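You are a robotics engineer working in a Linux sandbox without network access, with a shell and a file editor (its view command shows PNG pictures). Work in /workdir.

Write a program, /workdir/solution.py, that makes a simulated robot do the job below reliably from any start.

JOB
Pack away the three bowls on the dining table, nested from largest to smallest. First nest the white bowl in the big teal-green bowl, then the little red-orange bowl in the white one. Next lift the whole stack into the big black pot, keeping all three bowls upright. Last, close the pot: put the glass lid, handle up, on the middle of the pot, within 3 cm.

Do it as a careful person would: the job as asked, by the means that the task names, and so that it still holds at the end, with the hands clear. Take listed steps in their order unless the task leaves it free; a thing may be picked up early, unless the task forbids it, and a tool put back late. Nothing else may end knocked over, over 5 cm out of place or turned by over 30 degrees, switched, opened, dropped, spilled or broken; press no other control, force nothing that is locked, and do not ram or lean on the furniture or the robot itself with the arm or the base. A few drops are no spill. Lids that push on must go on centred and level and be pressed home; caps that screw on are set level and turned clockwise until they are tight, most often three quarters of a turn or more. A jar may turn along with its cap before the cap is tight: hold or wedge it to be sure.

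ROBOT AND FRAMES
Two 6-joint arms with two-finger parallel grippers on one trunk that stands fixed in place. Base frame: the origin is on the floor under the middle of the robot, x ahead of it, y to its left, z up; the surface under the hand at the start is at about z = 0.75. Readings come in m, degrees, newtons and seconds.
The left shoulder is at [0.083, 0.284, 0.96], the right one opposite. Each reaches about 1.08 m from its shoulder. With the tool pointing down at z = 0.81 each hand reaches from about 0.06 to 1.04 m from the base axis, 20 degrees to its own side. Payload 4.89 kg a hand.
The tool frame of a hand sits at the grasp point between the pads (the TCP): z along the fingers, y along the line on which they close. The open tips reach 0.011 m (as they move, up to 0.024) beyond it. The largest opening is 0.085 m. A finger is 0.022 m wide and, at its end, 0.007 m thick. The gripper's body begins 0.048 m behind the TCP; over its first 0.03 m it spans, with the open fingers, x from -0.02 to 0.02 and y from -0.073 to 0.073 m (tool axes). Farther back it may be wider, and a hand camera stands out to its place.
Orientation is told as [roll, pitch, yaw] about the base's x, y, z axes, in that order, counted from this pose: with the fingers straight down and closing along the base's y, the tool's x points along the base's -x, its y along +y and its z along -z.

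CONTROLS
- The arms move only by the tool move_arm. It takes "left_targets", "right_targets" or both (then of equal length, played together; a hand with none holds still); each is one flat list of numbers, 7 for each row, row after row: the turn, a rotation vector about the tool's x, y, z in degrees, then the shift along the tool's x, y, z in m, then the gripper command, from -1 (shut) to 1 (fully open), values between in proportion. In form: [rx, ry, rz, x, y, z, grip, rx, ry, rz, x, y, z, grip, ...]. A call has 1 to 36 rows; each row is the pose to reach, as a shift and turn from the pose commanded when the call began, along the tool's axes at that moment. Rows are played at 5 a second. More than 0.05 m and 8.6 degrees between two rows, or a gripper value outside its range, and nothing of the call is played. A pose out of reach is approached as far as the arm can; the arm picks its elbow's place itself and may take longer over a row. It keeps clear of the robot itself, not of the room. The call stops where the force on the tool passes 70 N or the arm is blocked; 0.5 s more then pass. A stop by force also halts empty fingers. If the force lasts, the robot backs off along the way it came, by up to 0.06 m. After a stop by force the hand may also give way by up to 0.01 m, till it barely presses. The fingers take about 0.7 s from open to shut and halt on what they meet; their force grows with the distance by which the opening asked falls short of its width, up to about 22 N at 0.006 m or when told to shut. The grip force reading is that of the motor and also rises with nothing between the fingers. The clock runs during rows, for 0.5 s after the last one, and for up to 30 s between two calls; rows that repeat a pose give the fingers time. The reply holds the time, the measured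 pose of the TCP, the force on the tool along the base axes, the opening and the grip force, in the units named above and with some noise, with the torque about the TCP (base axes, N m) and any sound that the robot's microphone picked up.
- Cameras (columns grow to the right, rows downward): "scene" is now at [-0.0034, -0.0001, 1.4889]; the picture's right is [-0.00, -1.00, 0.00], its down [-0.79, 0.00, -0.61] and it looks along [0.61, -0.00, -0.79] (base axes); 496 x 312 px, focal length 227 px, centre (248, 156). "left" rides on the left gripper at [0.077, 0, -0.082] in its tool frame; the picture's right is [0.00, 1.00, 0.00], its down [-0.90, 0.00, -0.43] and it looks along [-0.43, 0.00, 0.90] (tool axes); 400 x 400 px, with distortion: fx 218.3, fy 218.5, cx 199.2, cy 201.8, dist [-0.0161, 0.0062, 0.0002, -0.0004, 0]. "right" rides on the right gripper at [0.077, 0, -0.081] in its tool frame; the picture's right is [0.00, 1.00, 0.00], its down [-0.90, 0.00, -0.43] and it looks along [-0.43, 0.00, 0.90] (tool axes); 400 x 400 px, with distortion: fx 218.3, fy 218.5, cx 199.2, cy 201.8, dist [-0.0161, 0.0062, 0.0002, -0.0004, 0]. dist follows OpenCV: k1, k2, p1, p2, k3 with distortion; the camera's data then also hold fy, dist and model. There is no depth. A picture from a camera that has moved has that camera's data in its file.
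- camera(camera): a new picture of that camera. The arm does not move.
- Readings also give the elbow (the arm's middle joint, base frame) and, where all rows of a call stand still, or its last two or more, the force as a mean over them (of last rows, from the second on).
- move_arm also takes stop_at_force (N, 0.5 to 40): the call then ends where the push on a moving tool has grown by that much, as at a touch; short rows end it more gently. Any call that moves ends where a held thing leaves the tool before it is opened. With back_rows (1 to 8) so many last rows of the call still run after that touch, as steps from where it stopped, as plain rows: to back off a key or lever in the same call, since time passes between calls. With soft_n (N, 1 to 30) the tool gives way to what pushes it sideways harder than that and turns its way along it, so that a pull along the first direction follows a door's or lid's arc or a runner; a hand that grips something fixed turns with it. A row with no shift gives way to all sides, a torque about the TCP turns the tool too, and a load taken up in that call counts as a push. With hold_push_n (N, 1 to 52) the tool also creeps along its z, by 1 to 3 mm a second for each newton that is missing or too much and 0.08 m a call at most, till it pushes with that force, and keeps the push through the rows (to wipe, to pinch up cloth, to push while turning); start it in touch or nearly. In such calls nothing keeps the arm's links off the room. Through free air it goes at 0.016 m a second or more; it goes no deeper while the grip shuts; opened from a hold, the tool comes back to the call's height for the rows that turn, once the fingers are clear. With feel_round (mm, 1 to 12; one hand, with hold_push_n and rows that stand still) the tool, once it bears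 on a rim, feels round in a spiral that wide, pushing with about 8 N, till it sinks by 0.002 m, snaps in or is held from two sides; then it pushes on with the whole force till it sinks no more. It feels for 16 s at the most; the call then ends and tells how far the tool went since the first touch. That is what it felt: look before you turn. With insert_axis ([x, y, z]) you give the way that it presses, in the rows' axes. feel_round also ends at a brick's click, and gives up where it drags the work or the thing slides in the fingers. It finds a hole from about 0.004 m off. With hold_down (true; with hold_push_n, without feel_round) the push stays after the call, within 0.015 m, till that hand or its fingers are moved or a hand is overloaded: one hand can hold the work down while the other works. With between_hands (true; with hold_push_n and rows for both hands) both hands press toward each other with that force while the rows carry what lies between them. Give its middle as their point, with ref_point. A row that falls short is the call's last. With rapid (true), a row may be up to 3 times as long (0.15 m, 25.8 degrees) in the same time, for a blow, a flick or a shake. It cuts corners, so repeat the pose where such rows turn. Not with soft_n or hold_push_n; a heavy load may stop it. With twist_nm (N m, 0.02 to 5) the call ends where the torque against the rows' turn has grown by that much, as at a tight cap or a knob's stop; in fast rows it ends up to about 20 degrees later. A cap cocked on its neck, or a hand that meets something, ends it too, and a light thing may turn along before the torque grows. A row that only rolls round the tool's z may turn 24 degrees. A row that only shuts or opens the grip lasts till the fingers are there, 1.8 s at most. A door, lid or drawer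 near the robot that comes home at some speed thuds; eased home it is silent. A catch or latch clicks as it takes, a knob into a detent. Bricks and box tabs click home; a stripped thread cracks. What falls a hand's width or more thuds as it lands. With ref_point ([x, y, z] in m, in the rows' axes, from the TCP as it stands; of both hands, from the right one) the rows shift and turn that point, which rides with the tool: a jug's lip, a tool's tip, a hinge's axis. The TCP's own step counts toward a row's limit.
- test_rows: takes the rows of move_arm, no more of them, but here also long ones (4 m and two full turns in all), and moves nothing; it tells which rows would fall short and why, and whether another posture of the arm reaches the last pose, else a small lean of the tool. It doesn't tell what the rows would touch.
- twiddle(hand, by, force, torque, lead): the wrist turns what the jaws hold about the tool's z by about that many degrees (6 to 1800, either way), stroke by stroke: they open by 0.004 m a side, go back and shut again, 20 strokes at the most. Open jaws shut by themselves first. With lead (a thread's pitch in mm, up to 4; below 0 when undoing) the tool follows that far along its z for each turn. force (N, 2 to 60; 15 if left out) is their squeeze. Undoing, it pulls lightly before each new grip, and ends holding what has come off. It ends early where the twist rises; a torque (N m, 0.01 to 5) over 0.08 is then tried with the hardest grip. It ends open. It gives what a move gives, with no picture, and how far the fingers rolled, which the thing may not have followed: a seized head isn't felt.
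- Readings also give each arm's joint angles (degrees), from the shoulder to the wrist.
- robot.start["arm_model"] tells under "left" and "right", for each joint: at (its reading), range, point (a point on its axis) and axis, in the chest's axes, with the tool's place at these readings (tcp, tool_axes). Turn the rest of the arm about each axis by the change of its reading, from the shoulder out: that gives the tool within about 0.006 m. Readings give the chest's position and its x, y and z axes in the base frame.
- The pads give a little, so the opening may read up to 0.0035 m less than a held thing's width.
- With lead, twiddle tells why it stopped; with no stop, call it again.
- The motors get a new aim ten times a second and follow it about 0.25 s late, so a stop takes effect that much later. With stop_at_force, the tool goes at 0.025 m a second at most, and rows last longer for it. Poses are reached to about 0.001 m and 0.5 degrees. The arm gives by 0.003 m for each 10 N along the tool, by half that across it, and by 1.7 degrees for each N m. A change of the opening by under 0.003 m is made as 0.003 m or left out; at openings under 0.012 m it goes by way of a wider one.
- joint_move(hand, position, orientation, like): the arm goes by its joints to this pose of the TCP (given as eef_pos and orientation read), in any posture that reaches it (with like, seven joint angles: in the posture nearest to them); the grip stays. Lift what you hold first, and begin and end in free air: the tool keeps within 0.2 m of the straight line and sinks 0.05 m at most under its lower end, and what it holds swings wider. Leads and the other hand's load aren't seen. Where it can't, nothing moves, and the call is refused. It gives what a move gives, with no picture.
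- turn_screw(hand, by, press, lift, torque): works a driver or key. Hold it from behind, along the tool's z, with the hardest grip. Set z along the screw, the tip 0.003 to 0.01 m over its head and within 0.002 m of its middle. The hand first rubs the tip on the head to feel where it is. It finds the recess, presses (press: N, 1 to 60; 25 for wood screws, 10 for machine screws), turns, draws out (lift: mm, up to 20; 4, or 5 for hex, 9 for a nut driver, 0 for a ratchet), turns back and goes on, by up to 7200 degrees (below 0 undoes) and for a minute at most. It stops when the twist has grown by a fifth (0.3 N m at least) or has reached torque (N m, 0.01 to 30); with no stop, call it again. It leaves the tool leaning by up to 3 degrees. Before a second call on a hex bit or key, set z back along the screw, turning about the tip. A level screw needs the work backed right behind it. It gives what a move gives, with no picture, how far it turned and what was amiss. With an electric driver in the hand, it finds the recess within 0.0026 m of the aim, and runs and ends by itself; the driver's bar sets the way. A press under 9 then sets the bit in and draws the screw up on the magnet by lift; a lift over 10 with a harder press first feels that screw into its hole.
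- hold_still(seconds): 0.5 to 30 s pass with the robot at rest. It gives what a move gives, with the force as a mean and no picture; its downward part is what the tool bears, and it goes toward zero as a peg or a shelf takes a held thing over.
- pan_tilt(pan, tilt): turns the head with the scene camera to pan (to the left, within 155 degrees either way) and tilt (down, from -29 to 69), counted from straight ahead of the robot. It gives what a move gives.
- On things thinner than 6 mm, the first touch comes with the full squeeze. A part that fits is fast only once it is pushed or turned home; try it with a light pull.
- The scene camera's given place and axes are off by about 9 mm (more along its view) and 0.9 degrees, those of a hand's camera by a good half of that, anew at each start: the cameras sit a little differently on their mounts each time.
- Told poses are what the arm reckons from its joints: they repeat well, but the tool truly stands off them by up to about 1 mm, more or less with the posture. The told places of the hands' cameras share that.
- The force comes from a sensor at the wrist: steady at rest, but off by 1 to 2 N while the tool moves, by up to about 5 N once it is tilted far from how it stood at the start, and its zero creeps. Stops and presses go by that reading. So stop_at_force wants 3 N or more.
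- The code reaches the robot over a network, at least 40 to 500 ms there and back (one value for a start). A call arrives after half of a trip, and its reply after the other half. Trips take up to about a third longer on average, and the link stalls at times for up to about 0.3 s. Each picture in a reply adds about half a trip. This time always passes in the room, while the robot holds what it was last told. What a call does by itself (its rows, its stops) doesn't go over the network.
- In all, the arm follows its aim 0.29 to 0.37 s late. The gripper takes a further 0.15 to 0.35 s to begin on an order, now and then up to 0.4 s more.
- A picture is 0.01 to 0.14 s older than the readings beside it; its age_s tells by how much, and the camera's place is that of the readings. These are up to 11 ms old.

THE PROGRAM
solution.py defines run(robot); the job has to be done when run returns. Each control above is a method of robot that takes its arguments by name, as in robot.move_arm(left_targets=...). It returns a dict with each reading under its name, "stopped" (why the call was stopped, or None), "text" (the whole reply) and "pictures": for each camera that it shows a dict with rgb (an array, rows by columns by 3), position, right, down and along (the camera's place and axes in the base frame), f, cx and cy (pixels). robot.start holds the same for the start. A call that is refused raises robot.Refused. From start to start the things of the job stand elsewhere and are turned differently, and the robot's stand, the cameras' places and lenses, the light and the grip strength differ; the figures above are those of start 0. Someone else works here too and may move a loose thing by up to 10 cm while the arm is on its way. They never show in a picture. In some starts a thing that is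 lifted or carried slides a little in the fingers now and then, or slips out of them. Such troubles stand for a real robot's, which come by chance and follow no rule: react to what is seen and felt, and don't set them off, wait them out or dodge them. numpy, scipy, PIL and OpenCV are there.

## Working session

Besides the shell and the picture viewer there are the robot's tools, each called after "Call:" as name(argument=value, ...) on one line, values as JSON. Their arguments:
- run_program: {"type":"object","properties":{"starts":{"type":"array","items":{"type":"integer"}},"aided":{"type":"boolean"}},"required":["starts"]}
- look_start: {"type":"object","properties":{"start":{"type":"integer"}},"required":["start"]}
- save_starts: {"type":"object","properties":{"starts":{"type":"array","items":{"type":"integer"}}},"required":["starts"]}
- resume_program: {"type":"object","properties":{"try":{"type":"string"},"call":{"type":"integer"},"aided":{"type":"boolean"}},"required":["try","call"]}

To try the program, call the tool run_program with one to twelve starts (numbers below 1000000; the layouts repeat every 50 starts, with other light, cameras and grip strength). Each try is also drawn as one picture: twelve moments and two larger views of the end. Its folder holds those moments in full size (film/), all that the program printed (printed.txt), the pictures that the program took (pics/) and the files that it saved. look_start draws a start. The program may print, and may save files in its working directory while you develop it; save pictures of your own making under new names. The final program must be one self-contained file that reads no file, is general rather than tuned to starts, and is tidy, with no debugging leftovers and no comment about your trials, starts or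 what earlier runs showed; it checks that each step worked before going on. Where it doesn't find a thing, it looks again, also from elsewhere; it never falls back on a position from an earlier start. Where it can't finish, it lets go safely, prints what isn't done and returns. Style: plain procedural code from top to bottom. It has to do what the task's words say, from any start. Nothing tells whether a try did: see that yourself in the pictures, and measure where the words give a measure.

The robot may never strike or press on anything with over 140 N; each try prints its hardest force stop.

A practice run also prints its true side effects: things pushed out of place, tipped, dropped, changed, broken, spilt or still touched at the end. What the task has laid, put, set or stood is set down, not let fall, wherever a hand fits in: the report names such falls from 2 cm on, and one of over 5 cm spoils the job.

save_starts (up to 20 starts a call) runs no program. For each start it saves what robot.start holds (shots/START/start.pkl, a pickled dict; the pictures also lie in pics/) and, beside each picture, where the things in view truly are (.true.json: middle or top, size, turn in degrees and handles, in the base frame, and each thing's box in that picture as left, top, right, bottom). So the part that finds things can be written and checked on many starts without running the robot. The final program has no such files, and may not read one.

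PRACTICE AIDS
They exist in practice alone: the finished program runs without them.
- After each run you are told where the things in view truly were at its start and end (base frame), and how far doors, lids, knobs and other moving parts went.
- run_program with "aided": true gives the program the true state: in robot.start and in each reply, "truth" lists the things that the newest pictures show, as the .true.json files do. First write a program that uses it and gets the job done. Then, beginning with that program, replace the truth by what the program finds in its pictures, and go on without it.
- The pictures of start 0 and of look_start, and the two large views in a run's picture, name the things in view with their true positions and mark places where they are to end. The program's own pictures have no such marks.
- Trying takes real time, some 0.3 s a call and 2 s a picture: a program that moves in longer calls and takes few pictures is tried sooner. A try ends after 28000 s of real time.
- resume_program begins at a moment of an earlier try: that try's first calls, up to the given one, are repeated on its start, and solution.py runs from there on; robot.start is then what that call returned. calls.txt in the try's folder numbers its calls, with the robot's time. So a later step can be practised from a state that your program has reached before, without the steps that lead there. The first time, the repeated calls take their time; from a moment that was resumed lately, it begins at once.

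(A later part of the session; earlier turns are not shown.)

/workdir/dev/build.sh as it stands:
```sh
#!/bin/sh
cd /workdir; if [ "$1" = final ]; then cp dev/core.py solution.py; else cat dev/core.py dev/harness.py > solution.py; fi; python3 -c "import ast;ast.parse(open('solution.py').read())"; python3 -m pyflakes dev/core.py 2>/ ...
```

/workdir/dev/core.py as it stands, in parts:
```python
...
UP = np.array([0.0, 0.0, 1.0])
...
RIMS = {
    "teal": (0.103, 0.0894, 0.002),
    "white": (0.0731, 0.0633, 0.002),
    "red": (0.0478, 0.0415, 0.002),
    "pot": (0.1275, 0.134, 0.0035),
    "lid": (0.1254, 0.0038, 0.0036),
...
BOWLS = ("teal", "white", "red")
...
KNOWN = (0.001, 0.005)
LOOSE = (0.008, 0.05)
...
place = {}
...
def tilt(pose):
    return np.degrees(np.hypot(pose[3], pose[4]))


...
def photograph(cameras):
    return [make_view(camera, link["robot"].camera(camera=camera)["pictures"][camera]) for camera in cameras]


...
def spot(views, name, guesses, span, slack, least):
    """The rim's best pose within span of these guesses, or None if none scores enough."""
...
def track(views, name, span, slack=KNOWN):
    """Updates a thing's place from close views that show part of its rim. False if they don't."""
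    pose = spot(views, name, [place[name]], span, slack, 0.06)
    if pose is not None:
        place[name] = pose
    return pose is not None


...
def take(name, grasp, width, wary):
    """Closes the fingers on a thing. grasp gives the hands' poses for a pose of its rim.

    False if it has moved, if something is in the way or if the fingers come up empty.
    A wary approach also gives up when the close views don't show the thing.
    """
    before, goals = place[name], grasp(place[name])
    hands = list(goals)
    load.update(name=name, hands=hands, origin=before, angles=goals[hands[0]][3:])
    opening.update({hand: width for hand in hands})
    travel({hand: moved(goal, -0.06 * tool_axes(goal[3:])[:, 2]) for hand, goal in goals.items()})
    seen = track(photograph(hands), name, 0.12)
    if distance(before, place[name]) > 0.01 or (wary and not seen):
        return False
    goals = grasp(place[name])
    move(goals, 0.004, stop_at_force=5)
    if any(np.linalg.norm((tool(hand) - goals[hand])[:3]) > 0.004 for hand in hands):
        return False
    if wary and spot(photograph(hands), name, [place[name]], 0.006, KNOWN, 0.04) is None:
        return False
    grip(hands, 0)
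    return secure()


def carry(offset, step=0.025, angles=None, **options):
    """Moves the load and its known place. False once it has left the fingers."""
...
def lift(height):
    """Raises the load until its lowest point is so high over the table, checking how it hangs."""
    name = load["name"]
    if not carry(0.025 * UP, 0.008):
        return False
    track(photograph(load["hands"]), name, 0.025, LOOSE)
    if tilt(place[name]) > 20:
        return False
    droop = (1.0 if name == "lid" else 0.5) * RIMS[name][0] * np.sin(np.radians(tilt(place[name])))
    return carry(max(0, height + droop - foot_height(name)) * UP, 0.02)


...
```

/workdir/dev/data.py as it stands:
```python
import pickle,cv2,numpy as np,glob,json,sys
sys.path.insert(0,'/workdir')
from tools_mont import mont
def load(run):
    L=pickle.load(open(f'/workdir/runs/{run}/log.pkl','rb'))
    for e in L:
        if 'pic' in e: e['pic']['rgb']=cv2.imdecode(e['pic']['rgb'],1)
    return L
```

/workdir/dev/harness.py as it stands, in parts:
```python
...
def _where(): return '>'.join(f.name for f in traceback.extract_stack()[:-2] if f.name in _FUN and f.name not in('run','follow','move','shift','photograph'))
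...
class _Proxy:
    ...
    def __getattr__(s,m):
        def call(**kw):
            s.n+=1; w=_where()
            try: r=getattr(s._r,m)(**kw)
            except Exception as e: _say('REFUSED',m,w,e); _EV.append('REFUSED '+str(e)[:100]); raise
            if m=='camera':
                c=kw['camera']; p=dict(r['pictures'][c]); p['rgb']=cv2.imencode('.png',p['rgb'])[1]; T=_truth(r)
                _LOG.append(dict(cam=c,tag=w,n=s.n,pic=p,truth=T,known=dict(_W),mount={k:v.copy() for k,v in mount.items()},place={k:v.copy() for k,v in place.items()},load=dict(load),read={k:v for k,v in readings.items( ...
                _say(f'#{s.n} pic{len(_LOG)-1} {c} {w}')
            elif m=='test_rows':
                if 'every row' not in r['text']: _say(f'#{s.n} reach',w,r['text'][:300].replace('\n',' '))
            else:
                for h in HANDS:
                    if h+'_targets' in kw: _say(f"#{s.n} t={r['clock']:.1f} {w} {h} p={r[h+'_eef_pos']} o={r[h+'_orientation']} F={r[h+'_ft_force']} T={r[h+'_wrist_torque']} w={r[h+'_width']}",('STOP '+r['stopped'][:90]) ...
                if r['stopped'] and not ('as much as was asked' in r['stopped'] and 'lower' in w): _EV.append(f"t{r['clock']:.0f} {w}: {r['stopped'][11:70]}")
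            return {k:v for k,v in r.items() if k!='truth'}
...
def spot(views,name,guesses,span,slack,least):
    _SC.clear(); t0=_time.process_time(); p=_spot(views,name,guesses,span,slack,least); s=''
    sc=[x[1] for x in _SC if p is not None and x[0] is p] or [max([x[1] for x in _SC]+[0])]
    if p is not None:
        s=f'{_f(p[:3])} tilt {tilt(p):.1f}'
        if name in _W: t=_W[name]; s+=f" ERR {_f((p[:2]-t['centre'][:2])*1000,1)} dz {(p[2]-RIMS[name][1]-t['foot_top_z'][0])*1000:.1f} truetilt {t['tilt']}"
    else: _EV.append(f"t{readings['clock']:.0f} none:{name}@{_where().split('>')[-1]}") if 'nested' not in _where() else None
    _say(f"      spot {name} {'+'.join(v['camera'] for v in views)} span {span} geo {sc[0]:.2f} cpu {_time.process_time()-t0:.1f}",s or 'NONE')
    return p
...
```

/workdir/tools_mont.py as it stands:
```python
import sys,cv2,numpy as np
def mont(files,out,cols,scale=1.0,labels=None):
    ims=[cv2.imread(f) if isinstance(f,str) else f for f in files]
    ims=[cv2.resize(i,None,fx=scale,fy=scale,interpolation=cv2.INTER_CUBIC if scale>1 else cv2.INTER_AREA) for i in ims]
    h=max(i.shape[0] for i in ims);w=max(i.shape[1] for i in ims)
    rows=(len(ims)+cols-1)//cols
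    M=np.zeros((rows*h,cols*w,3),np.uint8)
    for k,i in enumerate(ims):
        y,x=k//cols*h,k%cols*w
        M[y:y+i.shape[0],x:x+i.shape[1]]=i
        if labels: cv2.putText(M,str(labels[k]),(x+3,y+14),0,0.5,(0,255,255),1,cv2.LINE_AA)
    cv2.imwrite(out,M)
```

Call:
run_program(starts=[1,4,8,9,10,11,12,13], aided=true)

```text
start 1: the program ran to its end; ended at 286 s after 165 calls; force stops 0; side effects: none; picture: runs/011_start1/film.png
truly, at the start (base frame, m): soup bowl middle [0.443, 0.314, 0.783], turned 33.0 degrees; snack bowl middle [0.49, 0.0, 0.796], turned 90.0 degrees; salsa bowl middle [0.66, 0.32, 0.772], turned 90.0 degrees; stock pot top [0.79, 0.053, 0.755], turned 92.0 degrees; pot lid middle [0.567, -0.308, 0.783], turned 99.0 degrees; stock pot middle [0.79, 0.053, 0.816], turned 92.0 degrees; domino middle [0.614, 0.359, 0.754], turned 160.0 degrees; domino middle [0.632, 0.411, 0.754], turned 137.0 degrees; domino middle [0.694, 0.41, 0.754], turned 152.0 degrees; domino middle [0.62, 0.461, 0.754], turned -176.0 degrees; domino middle [0.677, 0.46, 0.754], turned -118.0 degrees; domino middle [0.742, 0.443, 0.754], turned 164.0 degrees; domino middle [0.784, 0.412, 0.754], turned -129.0 degrees; domino middle [0.671, 0.531, 0.754], turned 157.0 degrees; domino middle [0.585, 0.547, 0.754], turned -26.0 degrees; domino middle [0.809, 0.354, 0.754], turned 158.0 degrees
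truly, at the end (base frame, m): soup bowl middle [0.79, 0.056, 0.794], turned 34.0 degrees; snack bowl middle [0.79, 0.055, 0.8], turned 90.0 degrees; salsa bowl middle [0.788, 0.058, 0.79], turned 85.0 degrees; stock pot top [0.79, 0.053, 0.755], turned 92.0 degrees; pot lid middle [0.791, 0.054, 0.916], turned 33.0 degrees; stock pot middle [0.79, 0.053, 0.816], turned 92.0 degrees; domino box middle [0.48, 0.55, 0.775], turned 94.0 degrees; domino middle [0.585, 0.547, 0.754], turned -26.0 degrees; domino middle [0.603, 0.591, 0.754], turned -84.0 degrees; domino middle [0.62, 0.461, 0.754], turned -176.0 degrees; domino middle [0.632, 0.411, 0.754], turned 137.0 degrees; domino middle [0.65, 0.594, 0.754], turned 123.0 degrees; domino middle [0.671, 0.531, 0.754], turned 157.0 degrees; domino middle [0.612, 0.363, 0.754], turned 161.0 degrees; domino middle [0.677, 0.46, 0.754], turned -118.0 degrees; domino middle [0.583, 0.733, 0.754], turned -53.0 degrees
truly, parts that move: remote cooler key slides from 0 (shut) to 2 (open) mm: -0 at the start, -0 to -0 on the way, -0 at the end; remote warmer key slides from 0 (shut) to 2 (open) mm: -0 at the start, -0 to -0 on the way, -0 at the end; remote power key slides from 0 (shut) to 2 (open) mm: -0 at the start, -0 to -0 on the way, -0 at the end
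Done: the bowls are nested in the closed pot.
clock 285.8 | t279 none:pot@closed

start 4: the program ran to its end; ended at 265 s after 160 calls; force stops 0; side effects: none; picture: runs/011_start4/film.png
truly, at the start (base frame, m): soup bowl middle [0.34, 0.384, 0.783], turned -32.0 degrees; snack bowl middle [0.372, 0.08, 0.796], turned 147.0 degrees; salsa bowl middle [0.56, 0.37, 0.772], turned 90.0 degrees; stock pot top [0.67, 0.08, 0.755], turned 90.0 degrees; pot lid middle [0.404, -0.275, 0.783], turned -90.0 degrees; stock pot middle [0.67, 0.08, 0.816], turned 90.0 degrees; domino middle [0.514, 0.409, 0.754], turned 160.0 degrees; domino middle [0.532, 0.461, 0.754], turned 137.0 degrees; domino middle [0.52, 0.511, 0.754], turned -176.0 degrees; domino box middle [0.38, 0.6, 0.775], turned 94.0 degrees; domino middle [0.577, 0.51, 0.754], turned -118.0 degrees; domino middle [0.594, 0.46, 0.754], turned 152.0 degrees; domino middle [0.485, 0.597, 0.754], turned -26.0 degrees; domino middle [0.571, 0.581, 0.754], turned 157.0 degrees
truly, at the end (base frame, m): soup bowl middle [0.668, 0.082, 0.794], turned -33.0 degrees; snack bowl middle [0.67, 0.082, 0.8], turned 146.0 degrees; salsa bowl middle [0.67, 0.079, 0.79], turned 90.0 degrees; pot lid middle [0.669, 0.078, 0.916], turned -141.0 degrees; stock pot middle [0.67, 0.08, 0.816], turned 90.0 degrees; domino box middle [0.38, 0.6, 0.775], turned 94.0 degrees; domino middle [0.52, 0.511, 0.754], turned -176.0 degrees; domino middle [0.485, 0.597, 0.754], turned -26.0 degrees; domino middle [0.532, 0.461, 0.754], turned 137.0 degrees; domino middle [0.577, 0.51, 0.754], turned -118.0 degrees; domino middle [0.514, 0.409, 0.754], turned 160.0 degrees; domino middle [0.503, 0.641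, 0.754], turned -84.0 degrees; domino middle [0.571, 0.581, 0.754], turned 157.0 degrees; domino middle [0.594, 0.46, 0.754], turned 152.0 degrees; domino middle [0.55, 0.644, 0.754], turned 123.0 degrees; domino middle [0.634, 0.578, 0.754], turned 126.0 degrees
truly, parts that move: remote cooler key slides from 0 (shut) to 2 (open) mm: -0 at the start, -0 to -0 on the way, -0 at the end; remote warmer key slides from 0 (shut) to 2 (open) mm: -0 at the start, -0 to -0 on the way, -0 at the end; remote power key slides from 0 (shut) to 2 (open) mm: -0 at the start, -0 to -0 on the way, -0 at the end
Done: the bowls are nested in the closed pot.
clock 265.3 | t258 none:pot@closed

start 8: the program ran to its end; ended at 369 s after 211 calls; force stops 0; side effects: none; picture: runs/011_start8/film.png
truly, at the start (base frame, m): soup bowl middle [0.388, 0.237, 0.783], turned 159.0 degrees; snack bowl middle [0.428, -0.019, 0.796], turned 172.0 degrees; salsa bowl middle [0.61, 0.32, 0.772], turned 90.0 degrees; stock pot top [0.72, 0.03, 0.755], turned 90.0 degrees; pot lid middle [0.52, -0.28, 0.783], turned 90.0 degrees; stock pot middle [0.72, 0.03, 0.816], turned 90.0 degrees; domino middle [0.564, 0.359, 0.754], turned 160.0 degrees; domino middle [0.582, 0.411, 0.754], turned 137.0 degrees; domino middle [0.644, 0.41, 0.754], turned 152.0 degrees
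truly, at the end (base frame, m): soup bowl middle [0.725, 0.047, 0.794], turned 173.0 degrees; snack bowl middle [0.721, 0.034, 0.8], turned 165.0 degrees; salsa bowl middle [0.727, 0.062, 0.79], turned 82.0 degrees; stock pot top [0.72, 0.03, 0.755], turned 90.0 degrees; pot lid middle [0.718, 0.028, 0.916], turned 34.0 degrees; stock pot middle [0.72, 0.03, 0.816], turned 90.0 degrees; domino box middle [0.43, 0.55, 0.775], turned 94.0 degrees; domino middle [0.535, 0.547, 0.754], turned -26.0 degrees; domino middle [0.553, 0.591, 0.754], turned -84.0 degrees; domino middle [0.57, 0.461, 0.754], turned -176.0 degrees; domino middle [0.6, 0.594, 0.754], turned 123.0 degrees; domino middle [0.582, 0.411, 0.754], turned 137.0 degrees; domino middle [0.621, 0.531, 0.754], turned 157.0 degrees; domino middle [0.627, 0.46, 0.754], turned -118.0 degrees; domino middle [0.564, 0.359, 0.754], turned 160.0 degrees; domino middle [0.644, 0.41, 0.754], turned 152.0 degrees
truly, parts that move: remote cooler key slides from 0 (shut) to 2 (open) mm: -0 at the start, -0 to -0 on the way, -0 at the end; remote warmer key slides from 0 (shut) to 2 (open) mm: -0 at the start, -0 to -0 on the way, -0 at the end; remote power key slides from 0 (shut) to 2 (open) mm: -0 at the start, -0 to -0 on the way, -0 at the end
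Done: the bowls are nested in the closed pot.
clock 368.8 | t125 MOVED red 0.089 | t216 stow>set_in_pot>lift>carry: row 4 (left hand): the held thing left the tool; the comman | t335 none:lid@track | t362 none:pot@closed

start 9: the program ran to its end; ended at 287 s after 161 calls; force stops 0; side effects: none; picture: runs/011_start9/film.png
truly, at the start (base frame, m): soup bowl middle [0.376, 0.216, 0.783], turned -88.0 degrees; snack bowl middle [0.44, 0.0, 0.796], turned 90.0 degrees; salsa bowl middle [0.61, 0.32, 0.772], turned 90.0 degrees; stock pot top [0.72, 0.03, 0.755], turned 90.0 degrees; pot lid middle [0.47, -0.308, 0.783], turned 176.0 degrees; stock pot middle [0.72, 0.03, 0.816], turned 90.0 degrees; domino middle [0.564, 0.359, 0.754], turned 160.0 degrees; domino middle [0.582, 0.411, 0.754], turned 137.0 degrees; domino middle [0.57, 0.461, 0.754], turned -176.0 degrees; domino middle [0.644, 0.41, 0.754], turned 152.0 degrees; domino middle [0.627, 0.46, 0.754], turned -118.0 degrees; domino middle [0.535, 0.547, 0.754], turned -26.0 degrees; domino box middle [0.43, 0.55, 0.775], turned 94.0 degrees; domino middle [0.692, 0.443, 0.754], turned 164.0 degrees; domino middle [0.621, 0.531, 0.754], turned 157.0 degrees; domino middle [0.734, 0.412, 0.754], turned -129.0 degrees
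truly, at the end (base frame, m): soup bowl middle [0.722, 0.034, 0.794], turned -86.0 degrees; snack bowl middle [0.72, 0.031, 0.8], turned 90.0 degrees; salsa bowl middle [0.723, 0.034, 0.79], turned 90.0 degrees; pot lid middle [0.719, 0.028, 0.916], turned -146.0 degrees; stock pot middle [0.72, 0.03, 0.816], turned 90.0 degrees; domino box middle [0.43, 0.55, 0.775], turned 94.0 degrees; domino middle [0.535, 0.547, 0.754], turned -26.0 degrees; domino middle [0.553, 0.591, 0.754], turned -84.0 degrees; domino middle [0.57, 0.461, 0.754], turned -176.0 degrees; domino middle [0.6, 0.594, 0.754], turned 123.0 degrees; domino middle [0.582, 0.411, 0.754], turned 137.0 degrees; domino middle [0.621, 0.531, 0.754], turned 157.0 degrees; domino middle [0.627, 0.46, 0.754], turned -118.0 degrees; domino middle [0.564, 0.359, 0.754], turned 160.0 degrees; domino middle [0.644, 0.41, 0.754], turned 152.0 degrees; domino middle [0.533, 0.733, 0.754], turned -53.0 degrees
truly, parts that move: remote cooler key slides from 0 (shut) to 2 (open) mm: -0 at the start, -0 to -0 on the way, -0 at the end; remote warmer key slides from 0 (shut) to 2 (open) mm: -0 at the start, -0 to -0 on the way, -0 at the end; remote power key slides from 0 (shut) to 2 (open) mm: -0 at the start, -0 to -0 on the way, -0 at the end
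Done: the bowls are nested in the closed pot.
clock 287.1 | t253 none:lid@track | t280 none:pot@closed

start 10: the program ran to its end; ended at 283 s after 173 calls; force stops 0; side effects: none; picture: runs/011_start10/film.png
truly, at the start (base frame, m): soup bowl middle [0.432, 0.29, 0.783], turned 165.0 degrees; snack bowl middle [0.515, 0.031, 0.796], turned 94.0 degrees; salsa bowl middle [0.66, 0.37, 0.772], turned 90.0 degrees; stock pot top [0.77, 0.08, 0.755], turned 90.0 degrees; pot lid middle [0.691, -0.28, 0.783], turned -176.0 degrees; stock pot middle [0.77, 0.08, 0.816], turned 90.0 degrees; domino middle [0.614, 0.409, 0.754], turned 160.0 degrees
truly, at the end (base frame, m): soup bowl middle [0.767, 0.079, 0.794], turned 167.0 degrees; snack bowl middle [0.769, 0.081, 0.8], turned 96.0 degrees; salsa bowl middle [0.767, 0.077, 0.79], turned 89.0 degrees; pot lid middle [0.77, 0.079, 0.916], turned -145.0 degrees; stock pot middle [0.77, 0.08, 0.816], turned 90.0 degrees; domino box middle [0.48, 0.6, 0.775], turned 94.0 degrees; domino middle [0.585, 0.597, 0.754], turned -26.0 degrees; domino middle [0.62, 0.511, 0.754], turned -176.0 degrees; domino middle [0.632, 0.461, 0.754], turned 137.0 degrees; domino middle [0.61, 0.415, 0.754], turned 161.0 degrees; domino middle [0.603, 0.641, 0.754], turned -84.0 degrees; domino middle [0.677, 0.51, 0.754], turned -118.0 degrees; domino middle [0.671, 0.581, 0.754], turned 157.0 degrees; domino middle [0.65, 0.644, 0.754], turned 123.0 degrees; domino middle [0.694, 0.46, 0.754], turned 152.0 degrees
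truly, parts that move: remote cooler key slides from 0 (shut) to 2 (open) mm: -0 at the start, -0 to -0 on the way, -0 at the end; remote warmer key slides from 0 (shut) to 2 (open) mm: -0 at the start, -0 to -0 on the way, -0 at the end; remote power key slides from 0 (shut) to 2 (open) mm: -0 at the start, -0 to -0 on the way, -0 at the end
Done: the bowls are nested in the closed pot.
clock 282.6 | t231 close>set_on_pot>lift>carry: row 9 (right hand): the held thing left the tool; the comma | t252 none:lid@track | t275 none:pot@closed

start 11: the program ran to its end; ended at 247 s after 164 calls; force stops 0; side effects: none; picture: runs/011_start11/film.png
truly, at the start (base frame, m): soup bowl middle [0.426, 0.365, 0.783], turned 156.0 degrees; snack bowl middle [0.404, 0.084, 0.796], turned 103.0 degrees; salsa bowl middle [0.61, 0.37, 0.772], turned 90.0 degrees; stock pot top [0.72, 0.08, 0.755], turned 90.0 degrees; pot lid middle [0.538, -0.283, 0.783], turned 18.0 degrees; stock pot middle [0.72, 0.08, 0.816], turned 90.0 degrees; domino middle [0.564, 0.409, 0.754], turned 160.0 degrees; domino middle [0.582, 0.461, 0.754], turned 137.0 degrees; domino middle [0.57, 0.511, 0.754], turned -176.0 degrees; domino middle [0.644, 0.46, 0.754], turned 152.0 degrees; domino box middle [0.43, 0.6, 0.775], turned 94.0 degrees; domino middle [0.627, 0.51, 0.754], turned -118.0 degrees; domino middle [0.535, 0.597, 0.754], turned -26.0 degrees; domino middle [0.621, 0.581, 0.754], turned 157.0 degrees; domino middle [0.692, 0.493, 0.754], turned 164.0 degrees; domino middle [0.553, 0.641, 0.754], turned -84.0 degrees
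truly, at the end (base frame, m): soup bowl middle [0.72, 0.081, 0.794], turned 161.0 degrees; snack bowl middle [0.72, 0.08, 0.8], turned 104.0 degrees; salsa bowl middle [0.721, 0.081, 0.79], turned 91.0 degrees; pot lid middle [0.721, 0.081, 0.916], turned 37.0 degrees; stock pot middle [0.72, 0.08, 0.816], turned 90.0 degrees; domino box middle [0.43, 0.6, 0.775], turned 94.0 degrees; domino middle [0.535, 0.597, 0.754], turned -26.0 degrees; domino middle [0.57, 0.511, 0.754], turned -176.0 degrees; domino middle [0.582, 0.461, 0.754], turned 137.0 degrees; domino middle [0.553, 0.641, 0.754], turned -84.0 degrees; domino middle [0.564, 0.409, 0.754], turned 160.0 degrees; domino middle [0.627, 0.51, 0.754], turned -118.0 degrees; domino middle [0.621, 0.581, 0.754], turned 157.0 degrees; domino middle [0.6, 0.644, 0.754], turned 123.0 degrees; domino middle [0.644, 0.46, 0.754], turned 152.0 degrees; domino middle [0.684, 0.578, 0.754], turned 126.0 degrees
truly, parts that move: remote cooler key slides from 0 (shut) to 2 (open) mm: -0 at the start, -0 to -0 on the way, -0 at the end; remote warmer key slides from 0 (shut) to 2 (open) mm: -0 at the start, -0 to -0 on the way, -0 at the end; remote power key slides from 0 (shut) to 2 (open) mm: -0 at the start, -0 to -0 on the way, -0 at the end
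Done: the bowls are nested in the closed pot.
clock 246.7 | t240 none:pot@closed

start 12: the program ran to its end; ended at 308 s after 162 calls; force stops 0; side effects: none; picture: runs/011_start12/film.png
truly, at the start (base frame, m): soup bowl middle [0.378, 0.316, 0.783], turned -5.0 degrees; snack bowl middle [0.418, 0.044, 0.796], turned -95.0 degrees; salsa bowl middle [0.61, 0.37, 0.772], turned 90.0 degrees; stock pot top [0.72, 0.08, 0.755], turned 90.0 degrees; pot lid middle [0.614, -0.275, 0.783], turned -4.0 degrees; stock pot middle [0.72, 0.08, 0.816], turned 90.0 degrees; domino middle [0.564, 0.409, 0.754], turned 160.0 degrees; domino middle [0.581, 0.462, 0.754], turned 137.0 degrees; domino middle [0.57, 0.512, 0.754], turned -176.0 degrees; domino middle [0.643, 0.46, 0.754], turned 152.0 degrees; domino middle [0.627, 0.51, 0.754], turned -118.0 degrees; domino box middle [0.43, 0.6, 0.775], turned 94.0 degrees; domino middle [0.535, 0.597, 0.754], turned -26.0 degrees; domino middle [0.692, 0.494, 0.754], turned 164.0 degrees; domino middle [0.621, 0.581, 0.754], turned 157.0 degrees; domino middle [0.734, 0.463, 0.754], turned -129.0 degrees
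truly, at the end (base frame, m): soup bowl middle [0.726, 0.08, 0.794], turned -18.0 degrees; snack bowl middle [0.726, 0.077, 0.8], turned -101.0 degrees; salsa bowl middle [0.729, 0.078, 0.79], turned 82.0 degrees; pot lid middle [0.721, 0.078, 0.916], turned 37.0 degrees; stock pot middle [0.72, 0.081, 0.816], turned 90.0 degrees; domino box middle [0.43, 0.6, 0.775], turned 94.0 degrees; domino middle [0.535, 0.597, 0.754], turned -26.0 degrees; domino middle [0.57, 0.512, 0.754], turned -176.0 degrees; domino middle [0.581, 0.462, 0.754], turned 137.0 degrees; domino middle [0.563, 0.411, 0.754], turned 161.0 degrees; domino middle [0.553, 0.641, 0.754], turned -84.0 degrees; domino middle [0.627, 0.51, 0.754], turned -118.0 degrees; domino middle [0.621, 0.581, 0.754], turned 157.0 degrees; domino middle [0.6, 0.644, 0.754], turned 123.0 degrees; domino middle [0.643, 0.46, 0.754], turned 152.0 degrees; domino middle [0.684, 0.579, 0.754], turned 126.0 degrees
truly, parts that move: remote cooler key slides from 0 (shut) to 2 (open) mm: -0 at the start, -0 to -0 on the way, -0 at the end; remote warmer key slides from 0 (shut) to 2 (open) mm: -0 at the start, -0 to -0 on the way, -0 at the end; remote power key slides from 0 (shut) to 2 (open) mm: -0 at the start, -0 to -0 on the way, -0 at the end
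Done: the bowls are nested in the closed pot.
clock 307.7 | t300 none:pot@closed

start 13: the program ran to its end; ended at 298 s after 193 calls; force stops 0; side effects: none; picture: runs/011_start13/film.png
truly, at the start (base frame, m): soup bowl middle [0.422, 0.248, 0.783], turned -95.0 degrees; snack bowl middle [0.467, -0.028, 0.796], turned 0.0 degrees; salsa bowl middle [0.61, 0.32, 0.772], turned 90.0 degrees; stock pot top [0.72, 0.03, 0.755], turned 90.0 degrees; pot lid middle [0.542, -0.327, 0.783], turned -179.0 degrees; stock pot middle [0.72, 0.03, 0.816], turned 90.0 degrees; domino middle [0.564, 0.359, 0.754], turned 160.0 degrees; domino middle [0.644, 0.41, 0.754], turned 152.0 degrees; domino middle [0.582, 0.411, 0.754], turned 137.0 degrees; domino middle [0.759, 0.354, 0.754], turned 158.0 degrees; domino middle [0.734, 0.412, 0.754], turned -129.0 degrees; domino middle [0.692, 0.443, 0.754], turned 164.0 degrees; domino middle [0.627, 0.46, 0.754], turned -118.0 degrees; domino middle [0.57, 0.461, 0.754], turned -176.0 degrees; domino middle [0.818, 0.377, 0.754], turned -20.0 degrees; domino middle [0.621, 0.531, 0.754], turned 157.0 degrees
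truly, at the end (base frame, m): soup bowl middle [0.721, 0.029, 0.794], turned -97.0 degrees; snack bowl middle [0.721, 0.031, 0.8], turned 1.0 degrees; salsa bowl middle [0.721, 0.028, 0.79], turned 90.0 degrees; pot lid middle [0.722, 0.03, 0.916], turned -146.0 degrees; stock pot middle [0.72, 0.03, 0.816], turned 90.0 degrees; domino box middle [0.43, 0.55, 0.775], turned 94.0 degrees; domino middle [0.535, 0.547, 0.754], turned -26.0 degrees; domino middle [0.553, 0.591, 0.754], turned -84.0 degrees; domino middle [0.57, 0.461, 0.754], turned -176.0 degrees; domino middle [0.6, 0.594, 0.754], turned 123.0 degrees; domino middle [0.582, 0.411, 0.754], turned 137.0 degrees; domino middle [0.621, 0.531, 0.754], turned 157.0 degrees; domino middle [0.627, 0.46, 0.754], turned -118.0 degrees; domino middle [0.564, 0.359, 0.754], turned 160.0 degrees; domino middle [0.644, 0.41, 0.754], turned 152.0 degrees; domino middle [0.533, 0.733, 0.754], turned -53.0 degrees
truly, parts that move: remote cooler key slides from 0 (shut) to 2 (open) mm: -0 at the start, -0 to -0 on the way, -0 at the end; remote warmer key slides from 0 (shut) to 2 (open) mm: -0 at the start, -0 to -0 on the way, -0 at the end; remote power key slides from 0 (shut) to 2 (open) mm: -0 at the start, -0 to -0 on the way, -0 at the end
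Done: the bowls are nested in the closed pot.
clock 298.4 | t213 none:lid@take | t230 none:lid@take | t247 none:lid@take | t292 none:pot@closed
```

```bash
cd /workdir; python3 dev/stat.py 011 | grep -v scene | grep -v calibrate; cat > dev/v1.py <<'EOF'
import sys; sys.path.insert(0,'/workdir/dev')
from data import *
ims=[];lab=[]
for r in ('011_start13','011_start8','011_start9','011_start1'):
    L=load(r); E=[e for e in L if e['tag'].startswith('close>take') or 'set_on_pot>lift' in e['tag']][-3:]
    for e in E: ims.append(e['pic']['rgb'][...,::-1].copy()); lab.append(r[4:]+' '+e['tag'][-10:])
mont(ims,'/workdir/v/a.png',6,0.6,lab)
EOF
python3 dev/v1.py
```

```text
lid   close>find               right      0.18  n= 20 geo 0.36/0.45 ex -0.1/ 2.4 ey  0.6/ 2.4 dz -0.1.. 3.2 dtilt 1.6
lid   close>take               right      0.006 n=  8 geo 0.06/0.07 ex  1.8/ 4.0 ey  1.4/ 3.7 dz -0.3.. 1.6 dtilt 0.7 NONE 3 max 0.05
lid   close>take               right      0.12  n= 12 geo 0.18/0.27 ex  0.7/ 2.2 ey  1.0/ 1.8 dz -0.3.. 1.3 dtilt 0.7
lid   set_on_pot>lift          right      0.025 n=  6 geo 0.06/0.08 ex  6.4/22.4 ey  1.1/ 3.1 dz -0.8.. 1.5 dtilt 3.2 NONE 3 max 0.06
lid   set_on_pot>line_up       left+right 0.025 n= 11 geo 0.24/0.29 ex -0.6/ 1.5 ey -0.1/ 1.5 dz  0.1.. 3.3 dtilt 0.9
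pot   close>find               right      0.13  n=  0 NONE 8 max 0.00
pot   find                     left       0.18  n=  8 geo 0.42/0.43 ex  0.2/ 1.3 ey -0.7/ 1.3 dz -1.4..-0.1 dtilt 0.8
pot   set_in_pot>line_up       left+right 0.13  n= 17 geo 0.18/0.32 ex  0.6/ 1.8 ey -0.0/ 1.6 dz -1.9..-0.2 dtilt 0.8
pot   set_on_pot>line_up       left+right 0.13  n= 11 geo 0.25/0.26 ex -0.1/ 1.2 ey  0.1/ 1.0 dz -1.7..-0.4 dtilt 0.6
pot   stow>find                left       0.18  n= 17 geo 0.40/0.43 ex  0.4/ 1.7 ey -0.8/ 1.6 dz -1.2..-0.1 dtilt 0.8
red   nest>find                left       0.18  n=  9 geo 0.32/0.38 ex  0.2/ 1.6 ey -1.6/ 2.6 dz -0.4.. 3.3 dtilt 1.6
red   nest>take                left       0.006 n=  8 geo 0.18/0.28 ex  1.1/ 2.7 ey -2.2/ 3.1 dz -0.9.. 2.1 dtilt 1.4
red   nest>take                left       0.12  n=  9 geo 0.13/0.34 ex -0.0/ 1.2 ey -1.8/ 3.2 dz -0.7.. 2.7 dtilt 1.5
red   nested>find              left       0.04  n= 25 geo 0.40/0.44 ex  0.2/ 1.2 ey -0.8/ 1.9 dz -3.2..-0.3 dtilt 1.8 NONE 9 max 0.04
red   set_in_bowl>lift         left       0.025 n=  8 geo 0.21/0.29 ex  0.6/ 1.9 ey -3.1/ 5.7 dz -1.3.. 2.7 dtilt 1.4
red   set_in_bowl>line_up      left       0.025 n=  8 geo 0.28/0.33 ex  0.7/ 2.2 ey -4.4/ 6.4 dz  1.5.. 6.7 dtilt 0.9
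teal  nested>find              left       0.18  n= 51 geo 0.29/0.40 ex  0.3/ 2.5 ey -0.7/ 2.1 dz -3.0.. 1.2 dtilt 2.8
teal  set_in_bowl>line_up      left       0.13  n=  9 geo 0.20/0.25 ex  0.6/ 1.7 ey -0.4/ 0.8 dz -0.2.. 1.1 dtilt 1.5
teal  set_in_pot>lift          left+right 0.025 n=  9 geo 0.21/0.27 ex  0.8/ 2.2 ey -0.1/ 1.4 dz -1.9.. 2.3 dtilt 1.8
teal  stow>take                left+right 0.006 n=  9 geo 0.23/0.33 ex  0.6/ 2.1 ey  0.2/ 1.3 dz -1.1.. 1.1 dtilt 1.4
teal  stow>take                left+right 0.12  n=  9 geo 0.18/0.34 ex  0.5/ 1.4 ey  0.2/ 1.4 dz -0.9.. 1.0 dtilt 1.5
white nest>find                left       0.18  n=  8 geo 0.46/0.48 ex  0.3/ 1.5 ey -0.3/ 1.0 dz -0.2.. 0.7 dtilt 0.7
white nest>take                left       0.006 n=  8 geo 0.22/0.26 ex  0.9/ 3.0 ey -0.4/ 1.0 dz -0.6.. 0.4 dtilt 0.7
white nest>take                left       0.12  n=  8 geo 0.43/0.47 ex  0.3/ 1.8 ey -0.3/ 1.0 dz -0.6.. 0.4 dtilt 0.7
white nested>find              left       0.04  n= 42 geo 0.44/0.47 ex  0.2/ 1.7 ey -0.6/ 1.6 dz -2.3.. 0.3 dtilt 1.1 NONE 8 max 0.05
white set_in_bowl>lift         left       0.025 n=  8 geo 0.15/0.23 ex  0.7/ 2.9 ey -1.9/ 2.9 dz  3.8.. 6.9 dtilt 0.8
white set_in_bowl>line_up      left       0.025 n=  9 geo 0.18/0.25 ex  0.3/ 1.2 ey -3.3/ 6.0 dz 10.1..14.6 dtilt 1.2
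white set_in_bowl>line_up      left       0.13  n=  8 geo 0.41/0.46 ex  0.4/ 2.0 ey -0.4/ 1.1 dz -1.5.. 0.1 dtilt 0.9
```

View /workdir/v/a.png

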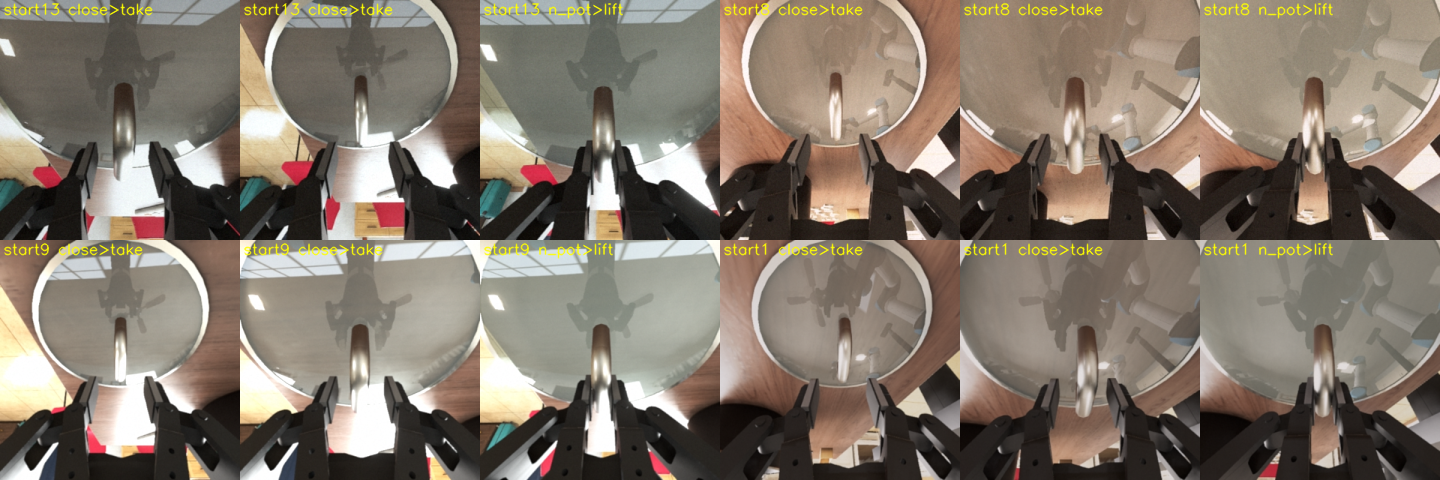

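```bash
cd /workdir; for n in lid white red teal; do echo $n; cat runs/007*/log.txt runs/011*/log.txt | grep "spot $n .* span 0.025" | grep -o "truetilt.*" | awk '{printf "%s ",$2}'; echo; done; grep -h "set_in_pot>lower" runs/011*/log.txt | grep STOP | grep left | cut -c1-170; grep -A3 -h "set_in_pot>let_go>grip right" runs/011_start1/log.txt | cut -c1-200
```

```text
lid
0 0 0 0 0 1 1 0 0 0 0 1 0 0 2 2 0 1 1 0 0 0 1 1 0 0 0 0 0 0 0 0 0 
white
4 7 3 7 3 7 3 8 4 3 3 7 4 8 3 7 3 7 3 8 8 4 8 3 7 4 7 4 8 
red
3 7 4 7 3 7 4 8 5 7 4 7 4 7 4 7 3 7 3 7 3 7 4 7 2 7 3 7 
teal
0 0 0 0 0 0 0 0 0 0 0 0 0 0 1 0 0 
#123 t=205.3 stow>set_in_pot>lower>carry left p=[0.7905, 0.1522, 0.8679] o=[-0.4, 0.0, 0.0] F=[-0.1, 2.3, -4.6] T=[-0.27, -0.14, 0.0] w=0.0099 STOP stopped in row 19 (rig
#121 t=188.1 stow>set_in_pot>lower>carry left p=[0.7674, 0.1776, 0.866] o=[-1.0, 0.3, -1.8] F=[-5.7, 0.6, 1.3] T=[-0.39, -0.11, -0.53] w=0.0104 STOP stopped in row 18 (le
#121 t=188.1 stow>set_in_pot>lower>carry right p=[0.7716, -0.0198, 0.8672] o=[1.4, -0.3, -1.7] F=[4.5, -2.3, -2.4] T=[0.52, 0.11, -0.58] w=0.0101 STOP stopped in row 18 (
#122 t=177.0 stow>set_in_pot>lower>carry left p=[0.7194, 0.1786, 0.8657] o=[-0.9, 0.3, -0.6] F=[-3.6, -2.0, 2.4] T=[-0.51, 0.27, -0.43] w=0.0077 STOP stopped in row 18 (l
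#122 t=177.0 stow>set_in_pot>lower>carry right p=[0.7224, -0.016, 0.8648] o=[1.7, -0.1, -0.6] F=[2.6, 1.8, -4.1] T=[0.69, -0.3, -0.36] w=0.0077 STOP stopped in row 18 (le
#124 t=226.0 stow>set_in_pot>lower>carry left p=[0.7229, 0.1793, 0.8673] o=[-2.1, -0.1, 2.7] F=[2.7, -0.4, -0.7] T=[-0.45, 0.02, 0.66] w=0.0097 STOP stopped in row 19 (ri
#122 t=179.7 stow>set_in_pot>lower>carry left p=[0.7202, 0.1296, 0.8662] o=[-0.5, 0.2, -0.2] F=[-0.1, 3.6, -2.0] T=[-0.06, 0.13, -0.09] w=0.0094 STOP stopped in row 19 (r
#122 t=191.4 stow>set_in_pot>lower>carry left p=[0.6715, 0.1787, 0.8675] o=[-0.9, -0.1, 0.9] F=[4.0, 2.2, -5.4] T=[-0.28, -0.07, 0.33] w=0.0105 STOP stopped in row 19 (ri
#173 t=291.5 stow>set_in_pot>lower>carry left p=[0.7225, 0.1278, 0.8663] o=[-1.7, 0.2, 0.7] F=[1.0, -3.3, -5.0] T=[-0.47, -0.09, 0.23] w=0.007 STOP stopped in row 19 (rig
#123 t=210.0 stow>set_in_pot>lower>carry left p=[0.7203, 0.1304, 0.8667] o=[0.3, -0.3, 0.0] F=[-0.4, 1.5, -4.6] T=[-0.56, 0.09, -0.12] w=0.0111 STOP stopped in row 18 (le
#123 t=210.0 stow>set_in_pot>lower>carry right p=[0.721, -0.0676, 0.8658] o=[0.2, 0.0, -0.2] F=[0.4, -1.3, -4.0] T=[0.51, -0.02, 0.08] w=0.0111 STOP stopped in row 18 (le
#124 t=206.8 stow>set_in_pot>let_go>grip right p=[0.7894, -0.0459, 0.8674] o=[0.0, 0.1, 0.3] F=[-0.2, 1.7, 1.9] T=[-0.08, 0.05, -0.02] w=0.0145 
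#125 t=208.7 stow>set_in_pot>let_go left p=[0.7897, 0.1512, 0.9277] o=[0.1, 0.0, 0.0] F=[0.4, 0.2, 0.1] T=[-0.03, 0.03, 0.0] w=0.0145 
#125 t=208.7 stow>set_in_pot>let_go right p=[0.7894, -0.0466, 0.9268] o=[0.1, 0.1, 0.4] F=[0.1, -0.5, -0.8] T=[0.05, -0.01, 0.01] w=0.0149 
#126 t=210.7 stow>stack_in_pot>find>park>travel right p=[0.7894, -0.0455, 1.0999] o=[0.1, 0.1, 0.4] F=[0.2, -0.6, -0.5] T=[0.07, 0.03, 0.0] w=0.0149 
```

```bash
cd /workdir; grep -n "stow" runs/011_start12/log.txt | tail -42 | cut -c1-200 | grep -v " right p=" | head -40; grep -n "TRUE\|spot" runs/011_start12/log.txt | tail -32 | cut -c1-170
```

```text
128:#101 pic27 left stow>stack_in_pot>nested>find
132:#103 t=187.1 stow>take>travel left p=[0.4188, 0.1413, 0.93] o=[-0.1, 0.2, -0.1] F=[0.3, 0.1, -0.7] T=[-0.01, 0.04, 0.01] w=0.0284 
134:#104 t=189.7 stow>take>travel left p=[0.4187, 0.1432, 0.906] o=[-0.1, 0.2, -0.1] F=[0.1, -0.4, -0.3] T=[0.07, 0.0, 0.01] w=0.0284 
136:#105 pic28 left stow>take
137:#106 pic29 right stow>take
139:#107 t=195.5 stow>take left p=[0.4193, 0.1426, 0.8447] o=[0.0, -0.3, 0.4] F=[-0.2, -0.2, 0.0] T=[0.05, -0.02, -0.01] w=0.0284 
141:#108 pic30 left stow>take
142:#109 pic31 right stow>take
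144:#110 t=198.8 stow>take>grip left p=[0.4215, 0.1424, 0.8449] o=[-0.8, -0.2, 1.1] F=[4.5, 0.9, 1.2] T=[-0.51, 0.1, 0.59] w=0.0108 
146:#111 t=200.9 stow>set_in_pot>lift>carry left p=[0.421, 0.1423, 0.8679] o=[-1.0, -0.2, 1.2] F=[6.0, -0.7, -5.4] T=[-0.73, -0.04, 0.62] w=0.0108 
151:#112 pic32 left stow>set_in_pot>lift
152:#113 pic33 right stow>set_in_pot>lift
154:#114 t=205.2 stow>set_in_pot>lift>carry left p=[0.4213, 0.1426, 1.0026] o=[-1.0, -0.1, 1.3] F=[7.1, 2.3, -5.9] T=[-0.67, 0.08, 0.66] w=0.0108 
156:#116 t=209.5 stow>set_in_pot>line_up>carry left p=[0.7219, 0.1778, 1.0028] o=[-1.0, -0.2, 1.3] F=[7.0, -1.6, -5.9] T=[-0.68, -0.07, 0.68] w=0.0108 
161:#117 pic34 left stow>set_in_pot>line_up
162:#118 pic35 right stow>set_in_pot>line_up
164:#119 t=218.1 stow>set_in_pot>lower>carry left p=[0.7224, 0.1776, 0.9158] o=[-1.0, -0.2, 1.2] F=[6.4, -2.6, -4.7] T=[-0.7, -0.04, 0.62] w=0.0108 
166:#121 t=220.0 stow>set_in_pot>line_up>carry left p=[0.7221, 0.1786, 0.9156] o=[-1.0, -0.2, 1.2] F=[6.6, -2.5, -4.6] T=[-0.68, 0.03, 0.63] w=0.0104 
171:#122 pic36 left stow>set_in_pot>line_up
172:#123 pic37 right stow>set_in_pot>line_up
174:#124 t=226.0 stow>set_in_pot>lower>carry left p=[0.7229, 0.1793, 0.8673] o=[-2.1, -0.1, 2.7] F=[2.7, -0.4, -0.7] T=[-0.45, 0.02, 0.66] w=0.0097 STOP stopped in row 19 (right hand): the force on th
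176:#125 t=227.7 stow>set_in_pot>let_go>grip left p=[0.7217, 0.1791, 0.8679] o=[-1.1, -0.1, 1.4] F=[-1.1, -0.6, -0.4] T=[0.04, -0.11, 0.0] w=0.0151 
178:#126 t=229.7 stow>set_in_pot>let_go left p=[0.7215, 0.1803, 0.9281] o=[-1.2, -0.2, 1.4] F=[0.1, -0.8, -0.4] T=[0.12, 0.01, -0.01] w=0.0151 
182:#129 t=238.2 stow>stack_in_pot>find>travel left p=[0.721, 0.1804, 1.07] o=[-1.2, -0.4, 1.4] F=[-0.7, 0.1, -0.9] T=[0.0, -0.1, -0.01] w=0.0853 
183:#130 t=240.3 stow>stack_in_pot>find>travel left p=[0.7217, 0.0791, 1.0694] o=[0.1, 0.1, -27.3] F=[0.2, 0.0, -0.7] T=[0.01, 0.03, 0.0] w=0.0853 
187:#131 pic38 left stow>stack_in_pot>find
189:#132 t=243.0 stow>stack_in_pot>nested>find>travel left p=[0.7211, 0.0803, 1.0005] o=[0.1, 0.1, -27.3] F=[-0.3, -0.3, 0.1] T=[0.05, -0.04, -0.01] w=0.0853 
190:#133 pic39 left stow>stack_in_pot>nested>find
138:      spot teal left+right span 0.12 geo 0.35 cpu 0.2 [0.4194 0.0438 0.8385] tilt 0.1 ERR [1.4 -0.2] dz -0.9 truetilt 0
143:      spot teal left+right span 0.006 geo 0.35 cpu 0.2 [0.4201 0.0437 0.8383] tilt 0.1 ERR [2.1 -0.3] dz -1.1 truetilt 0
148:      TRUE white [0.419, 0.037, 0.812] yaw -15.0 tilt 0 [0.779, 0.845]
149:      TRUE teal [0.418, 0.044, 0.818] yaw -96.0 tilt 0 [0.772, 0.864]
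150:      TRUE red [0.422, 0.034, 0.808] yaw 84.0 tilt 0 [0.786, 0.83]
153:      spot teal left+right span 0.025 geo 0.35 cpu 0.5 [0.4202 0.0435 0.8595] tilt 1.1 ERR [2.2 -0.5] dz -1.9 truetilt 0
158:      TRUE white [0.721, 0.072, 0.946] yaw -14.0 tilt 1 [0.912, 0.98]
159:      TRUE teal [0.719, 0.079, 0.952] yaw -96.0 tilt 1 [0.905, 0.999]
160:      TRUE red [0.724, 0.07, 0.942] yaw 85.0 tilt 1 [0.92, 0.964]
163:      spot pot left+right span 0.13 geo 0.35 cpu 0.2 [0.7211 0.0798 0.8829] tilt 0.8 ERR [1.1 -0.2] dz -1.1 truetilt 0
168:      TRUE white [0.72, 0.073, 0.859] yaw -15.0 tilt 1 [0.825, 0.893]
169:      TRUE teal [0.719, 0.08, 0.865] yaw -96.0 tilt 1 [0.818, 0.912]
170:      TRUE red [0.723, 0.071, 0.855] yaw 84.0 tilt 1 [0.833, 0.877]
173:      spot pot left+right span 0.13 geo 0.34 cpu 0.2 [0.7216 0.0796 0.8825] tilt 0.8 ERR [1.6 -0.4] dz -1.5 truetilt 0
184:      TRUE white [0.726, 0.08, 0.794] yaw -18.0 tilt 0 [0.762, 0.827]
185:      TRUE teal [0.726, 0.077, 0.8] yaw -101.0 tilt 0 [0.755, 0.846]
186:      TRUE red [0.729, 0.078, 0.79] yaw 82.0 tilt 0 [0.769, 0.812]
188:      spot pot left span 0.18 geo 0.42 cpu 0.4 [0.7216 0.0797 0.8828] tilt 0.7 ERR [1.6 -1.3] dz -1.2 truetilt 0
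191:      spot teal left span 0.18 geo 0.34 cpu 0.3 [0.7271 0.0764 0.8441] tilt 0.0 ERR [1.1 -0.6] dz -0.3 truetilt 0
192:      spot white left span 0.04 geo 0.47 cpu 0.2 [0.7271 0.0795 0.8251] tilt 0.5 ERR [1.1 -0.5] dz -0.2 truetilt 0
193:      spot red left span 0.04 geo 0.43 cpu 0.2 [0.7302 0.0776 0.8095] tilt 0.3 ERR [1.2 -0.4] dz -1.0 truetilt 0
198:      spot lid right span 0.18 geo 0.48 cpu 1.3 [0.6140 -0.2741 0.7538] tilt 0.3 ERR [0.0 0.9] dz 0.0 truetilt 0
203:      spot lid right span 0.12 geo 0.25 cpu 0.1 [0.6157 -0.2736 0.7539] tilt 0.3 ERR [1.7 1.4] dz 0.1 truetilt 0
206:      spot lid right span 0.006 geo 0.06 cpu 0.1 [0.6154 -0.2751 0.7540] tilt 0.4 ERR [1.4 -0.1] dz 0.2 truetilt 0
209:      TRUE lid [0.614, -0.273, 0.808] yaw -4.0 tilt 0 [0.774, 0.842]
211:      spot lid right span 0.025 geo 0.07 cpu 0.3 [0.6157 -0.2726 0.7793] tilt 0.4 ERR [1.7 0.4] dz 1.5 truetilt 0
216:      TRUE lid [0.721, 0.078, 0.942] yaw 37.0 tilt 0 [0.908, 0.976]
219:      spot lid left+right span 0.025 geo 0.32 cpu 0.5 [0.7209 0.0792 0.9135] tilt 0.6 ERR [-0.1 1.2] dz 1.7 truetilt 0
220:      spot pot left+right span 0.13 geo 0.29 cpu 0.2 [0.7207 0.0814 0.8835] tilt 0.6 ERR [0.7 0.4] dz -0.5 truetilt 0
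227:      TRUE lid [0.721, 0.078, 0.916] yaw 37.0 tilt 0 [0.882, 0.949]
229:      spot lid right span 0.18 geo 0.38 cpu 1.2 [0.7186 0.0804 0.8890] tilt 1.6 ERR [-2.4 2.4] dz 3.2 truetilt 0
230:      spot pot right span 0.13 geo 0.00 cpu 0.1 NONE
```

```bash
cd /workdir; python3 - <<'EOF'
s=open('dev/core.py').read()
def rep(a,b):
    global s
    assert s.count(a)==1,(s.count(a),a)
    s=s.replace(a,b)
rep('''    if wary and spot(photograph(hands), name, [place[name]], 0.006, KNOWN, 0.04) is None:''',
    '''    if wary and name in BOWLS and spot(photograph(hands), name, [place[name]], 0.006, KNOWN, 0.06) is None:''')
rep('''    """Raises the load until its lowest point is so high over the table, checking how it hangs."""
    name = load["name"]
    if not carry(0.025 * UP, 0.008):
        return False
    track(photograph(load["hands"]), name, 0.025, LOOSE)
    if tilt(place[name]) > 20:
        return False
    droop = (1.0 if name == "lid" else 0.5) * RIMS[name][0] * np.sin(np.radians(tilt(place[name])))
''','''    """Raises the load until its lowest point is so high over the table, checking how a bowl hangs."""
    name = load["name"]
    if not carry(0.025 * UP, 0.008):
        return False
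    if name in BOWLS:
        track(photograph(load["hands"]), name, 0.025, LOOSE)
    if tilt(place[name]) > 20:
        return False
    droop = 0.5 * RIMS[name][0] * np.sin(np.radians(tilt(place[name])))
''')
open('dev/core.py','w').write(s)
h=open('dev/harness.py').read()
h=h.replace("if 'nested' not in _where() else None","if 'nested' not in _where() and 'closed' not in _where() else None")
h=h.replace("""_EV.append(f"t{r['clock']:.0f} {w}: {r['stopped'][11:70]}")""","""_EV.append(f"t{r['clock']:.0f} {w}: {r['stopped'][11:50]} z{r['left_eef_pos'][2]:.2f}/{r['right_eef_pos'][2]:.2f}")""")
open('dev/harness.py','w').write(h)
EOF
dev/build.sh
```

```text
939 solution.py
```

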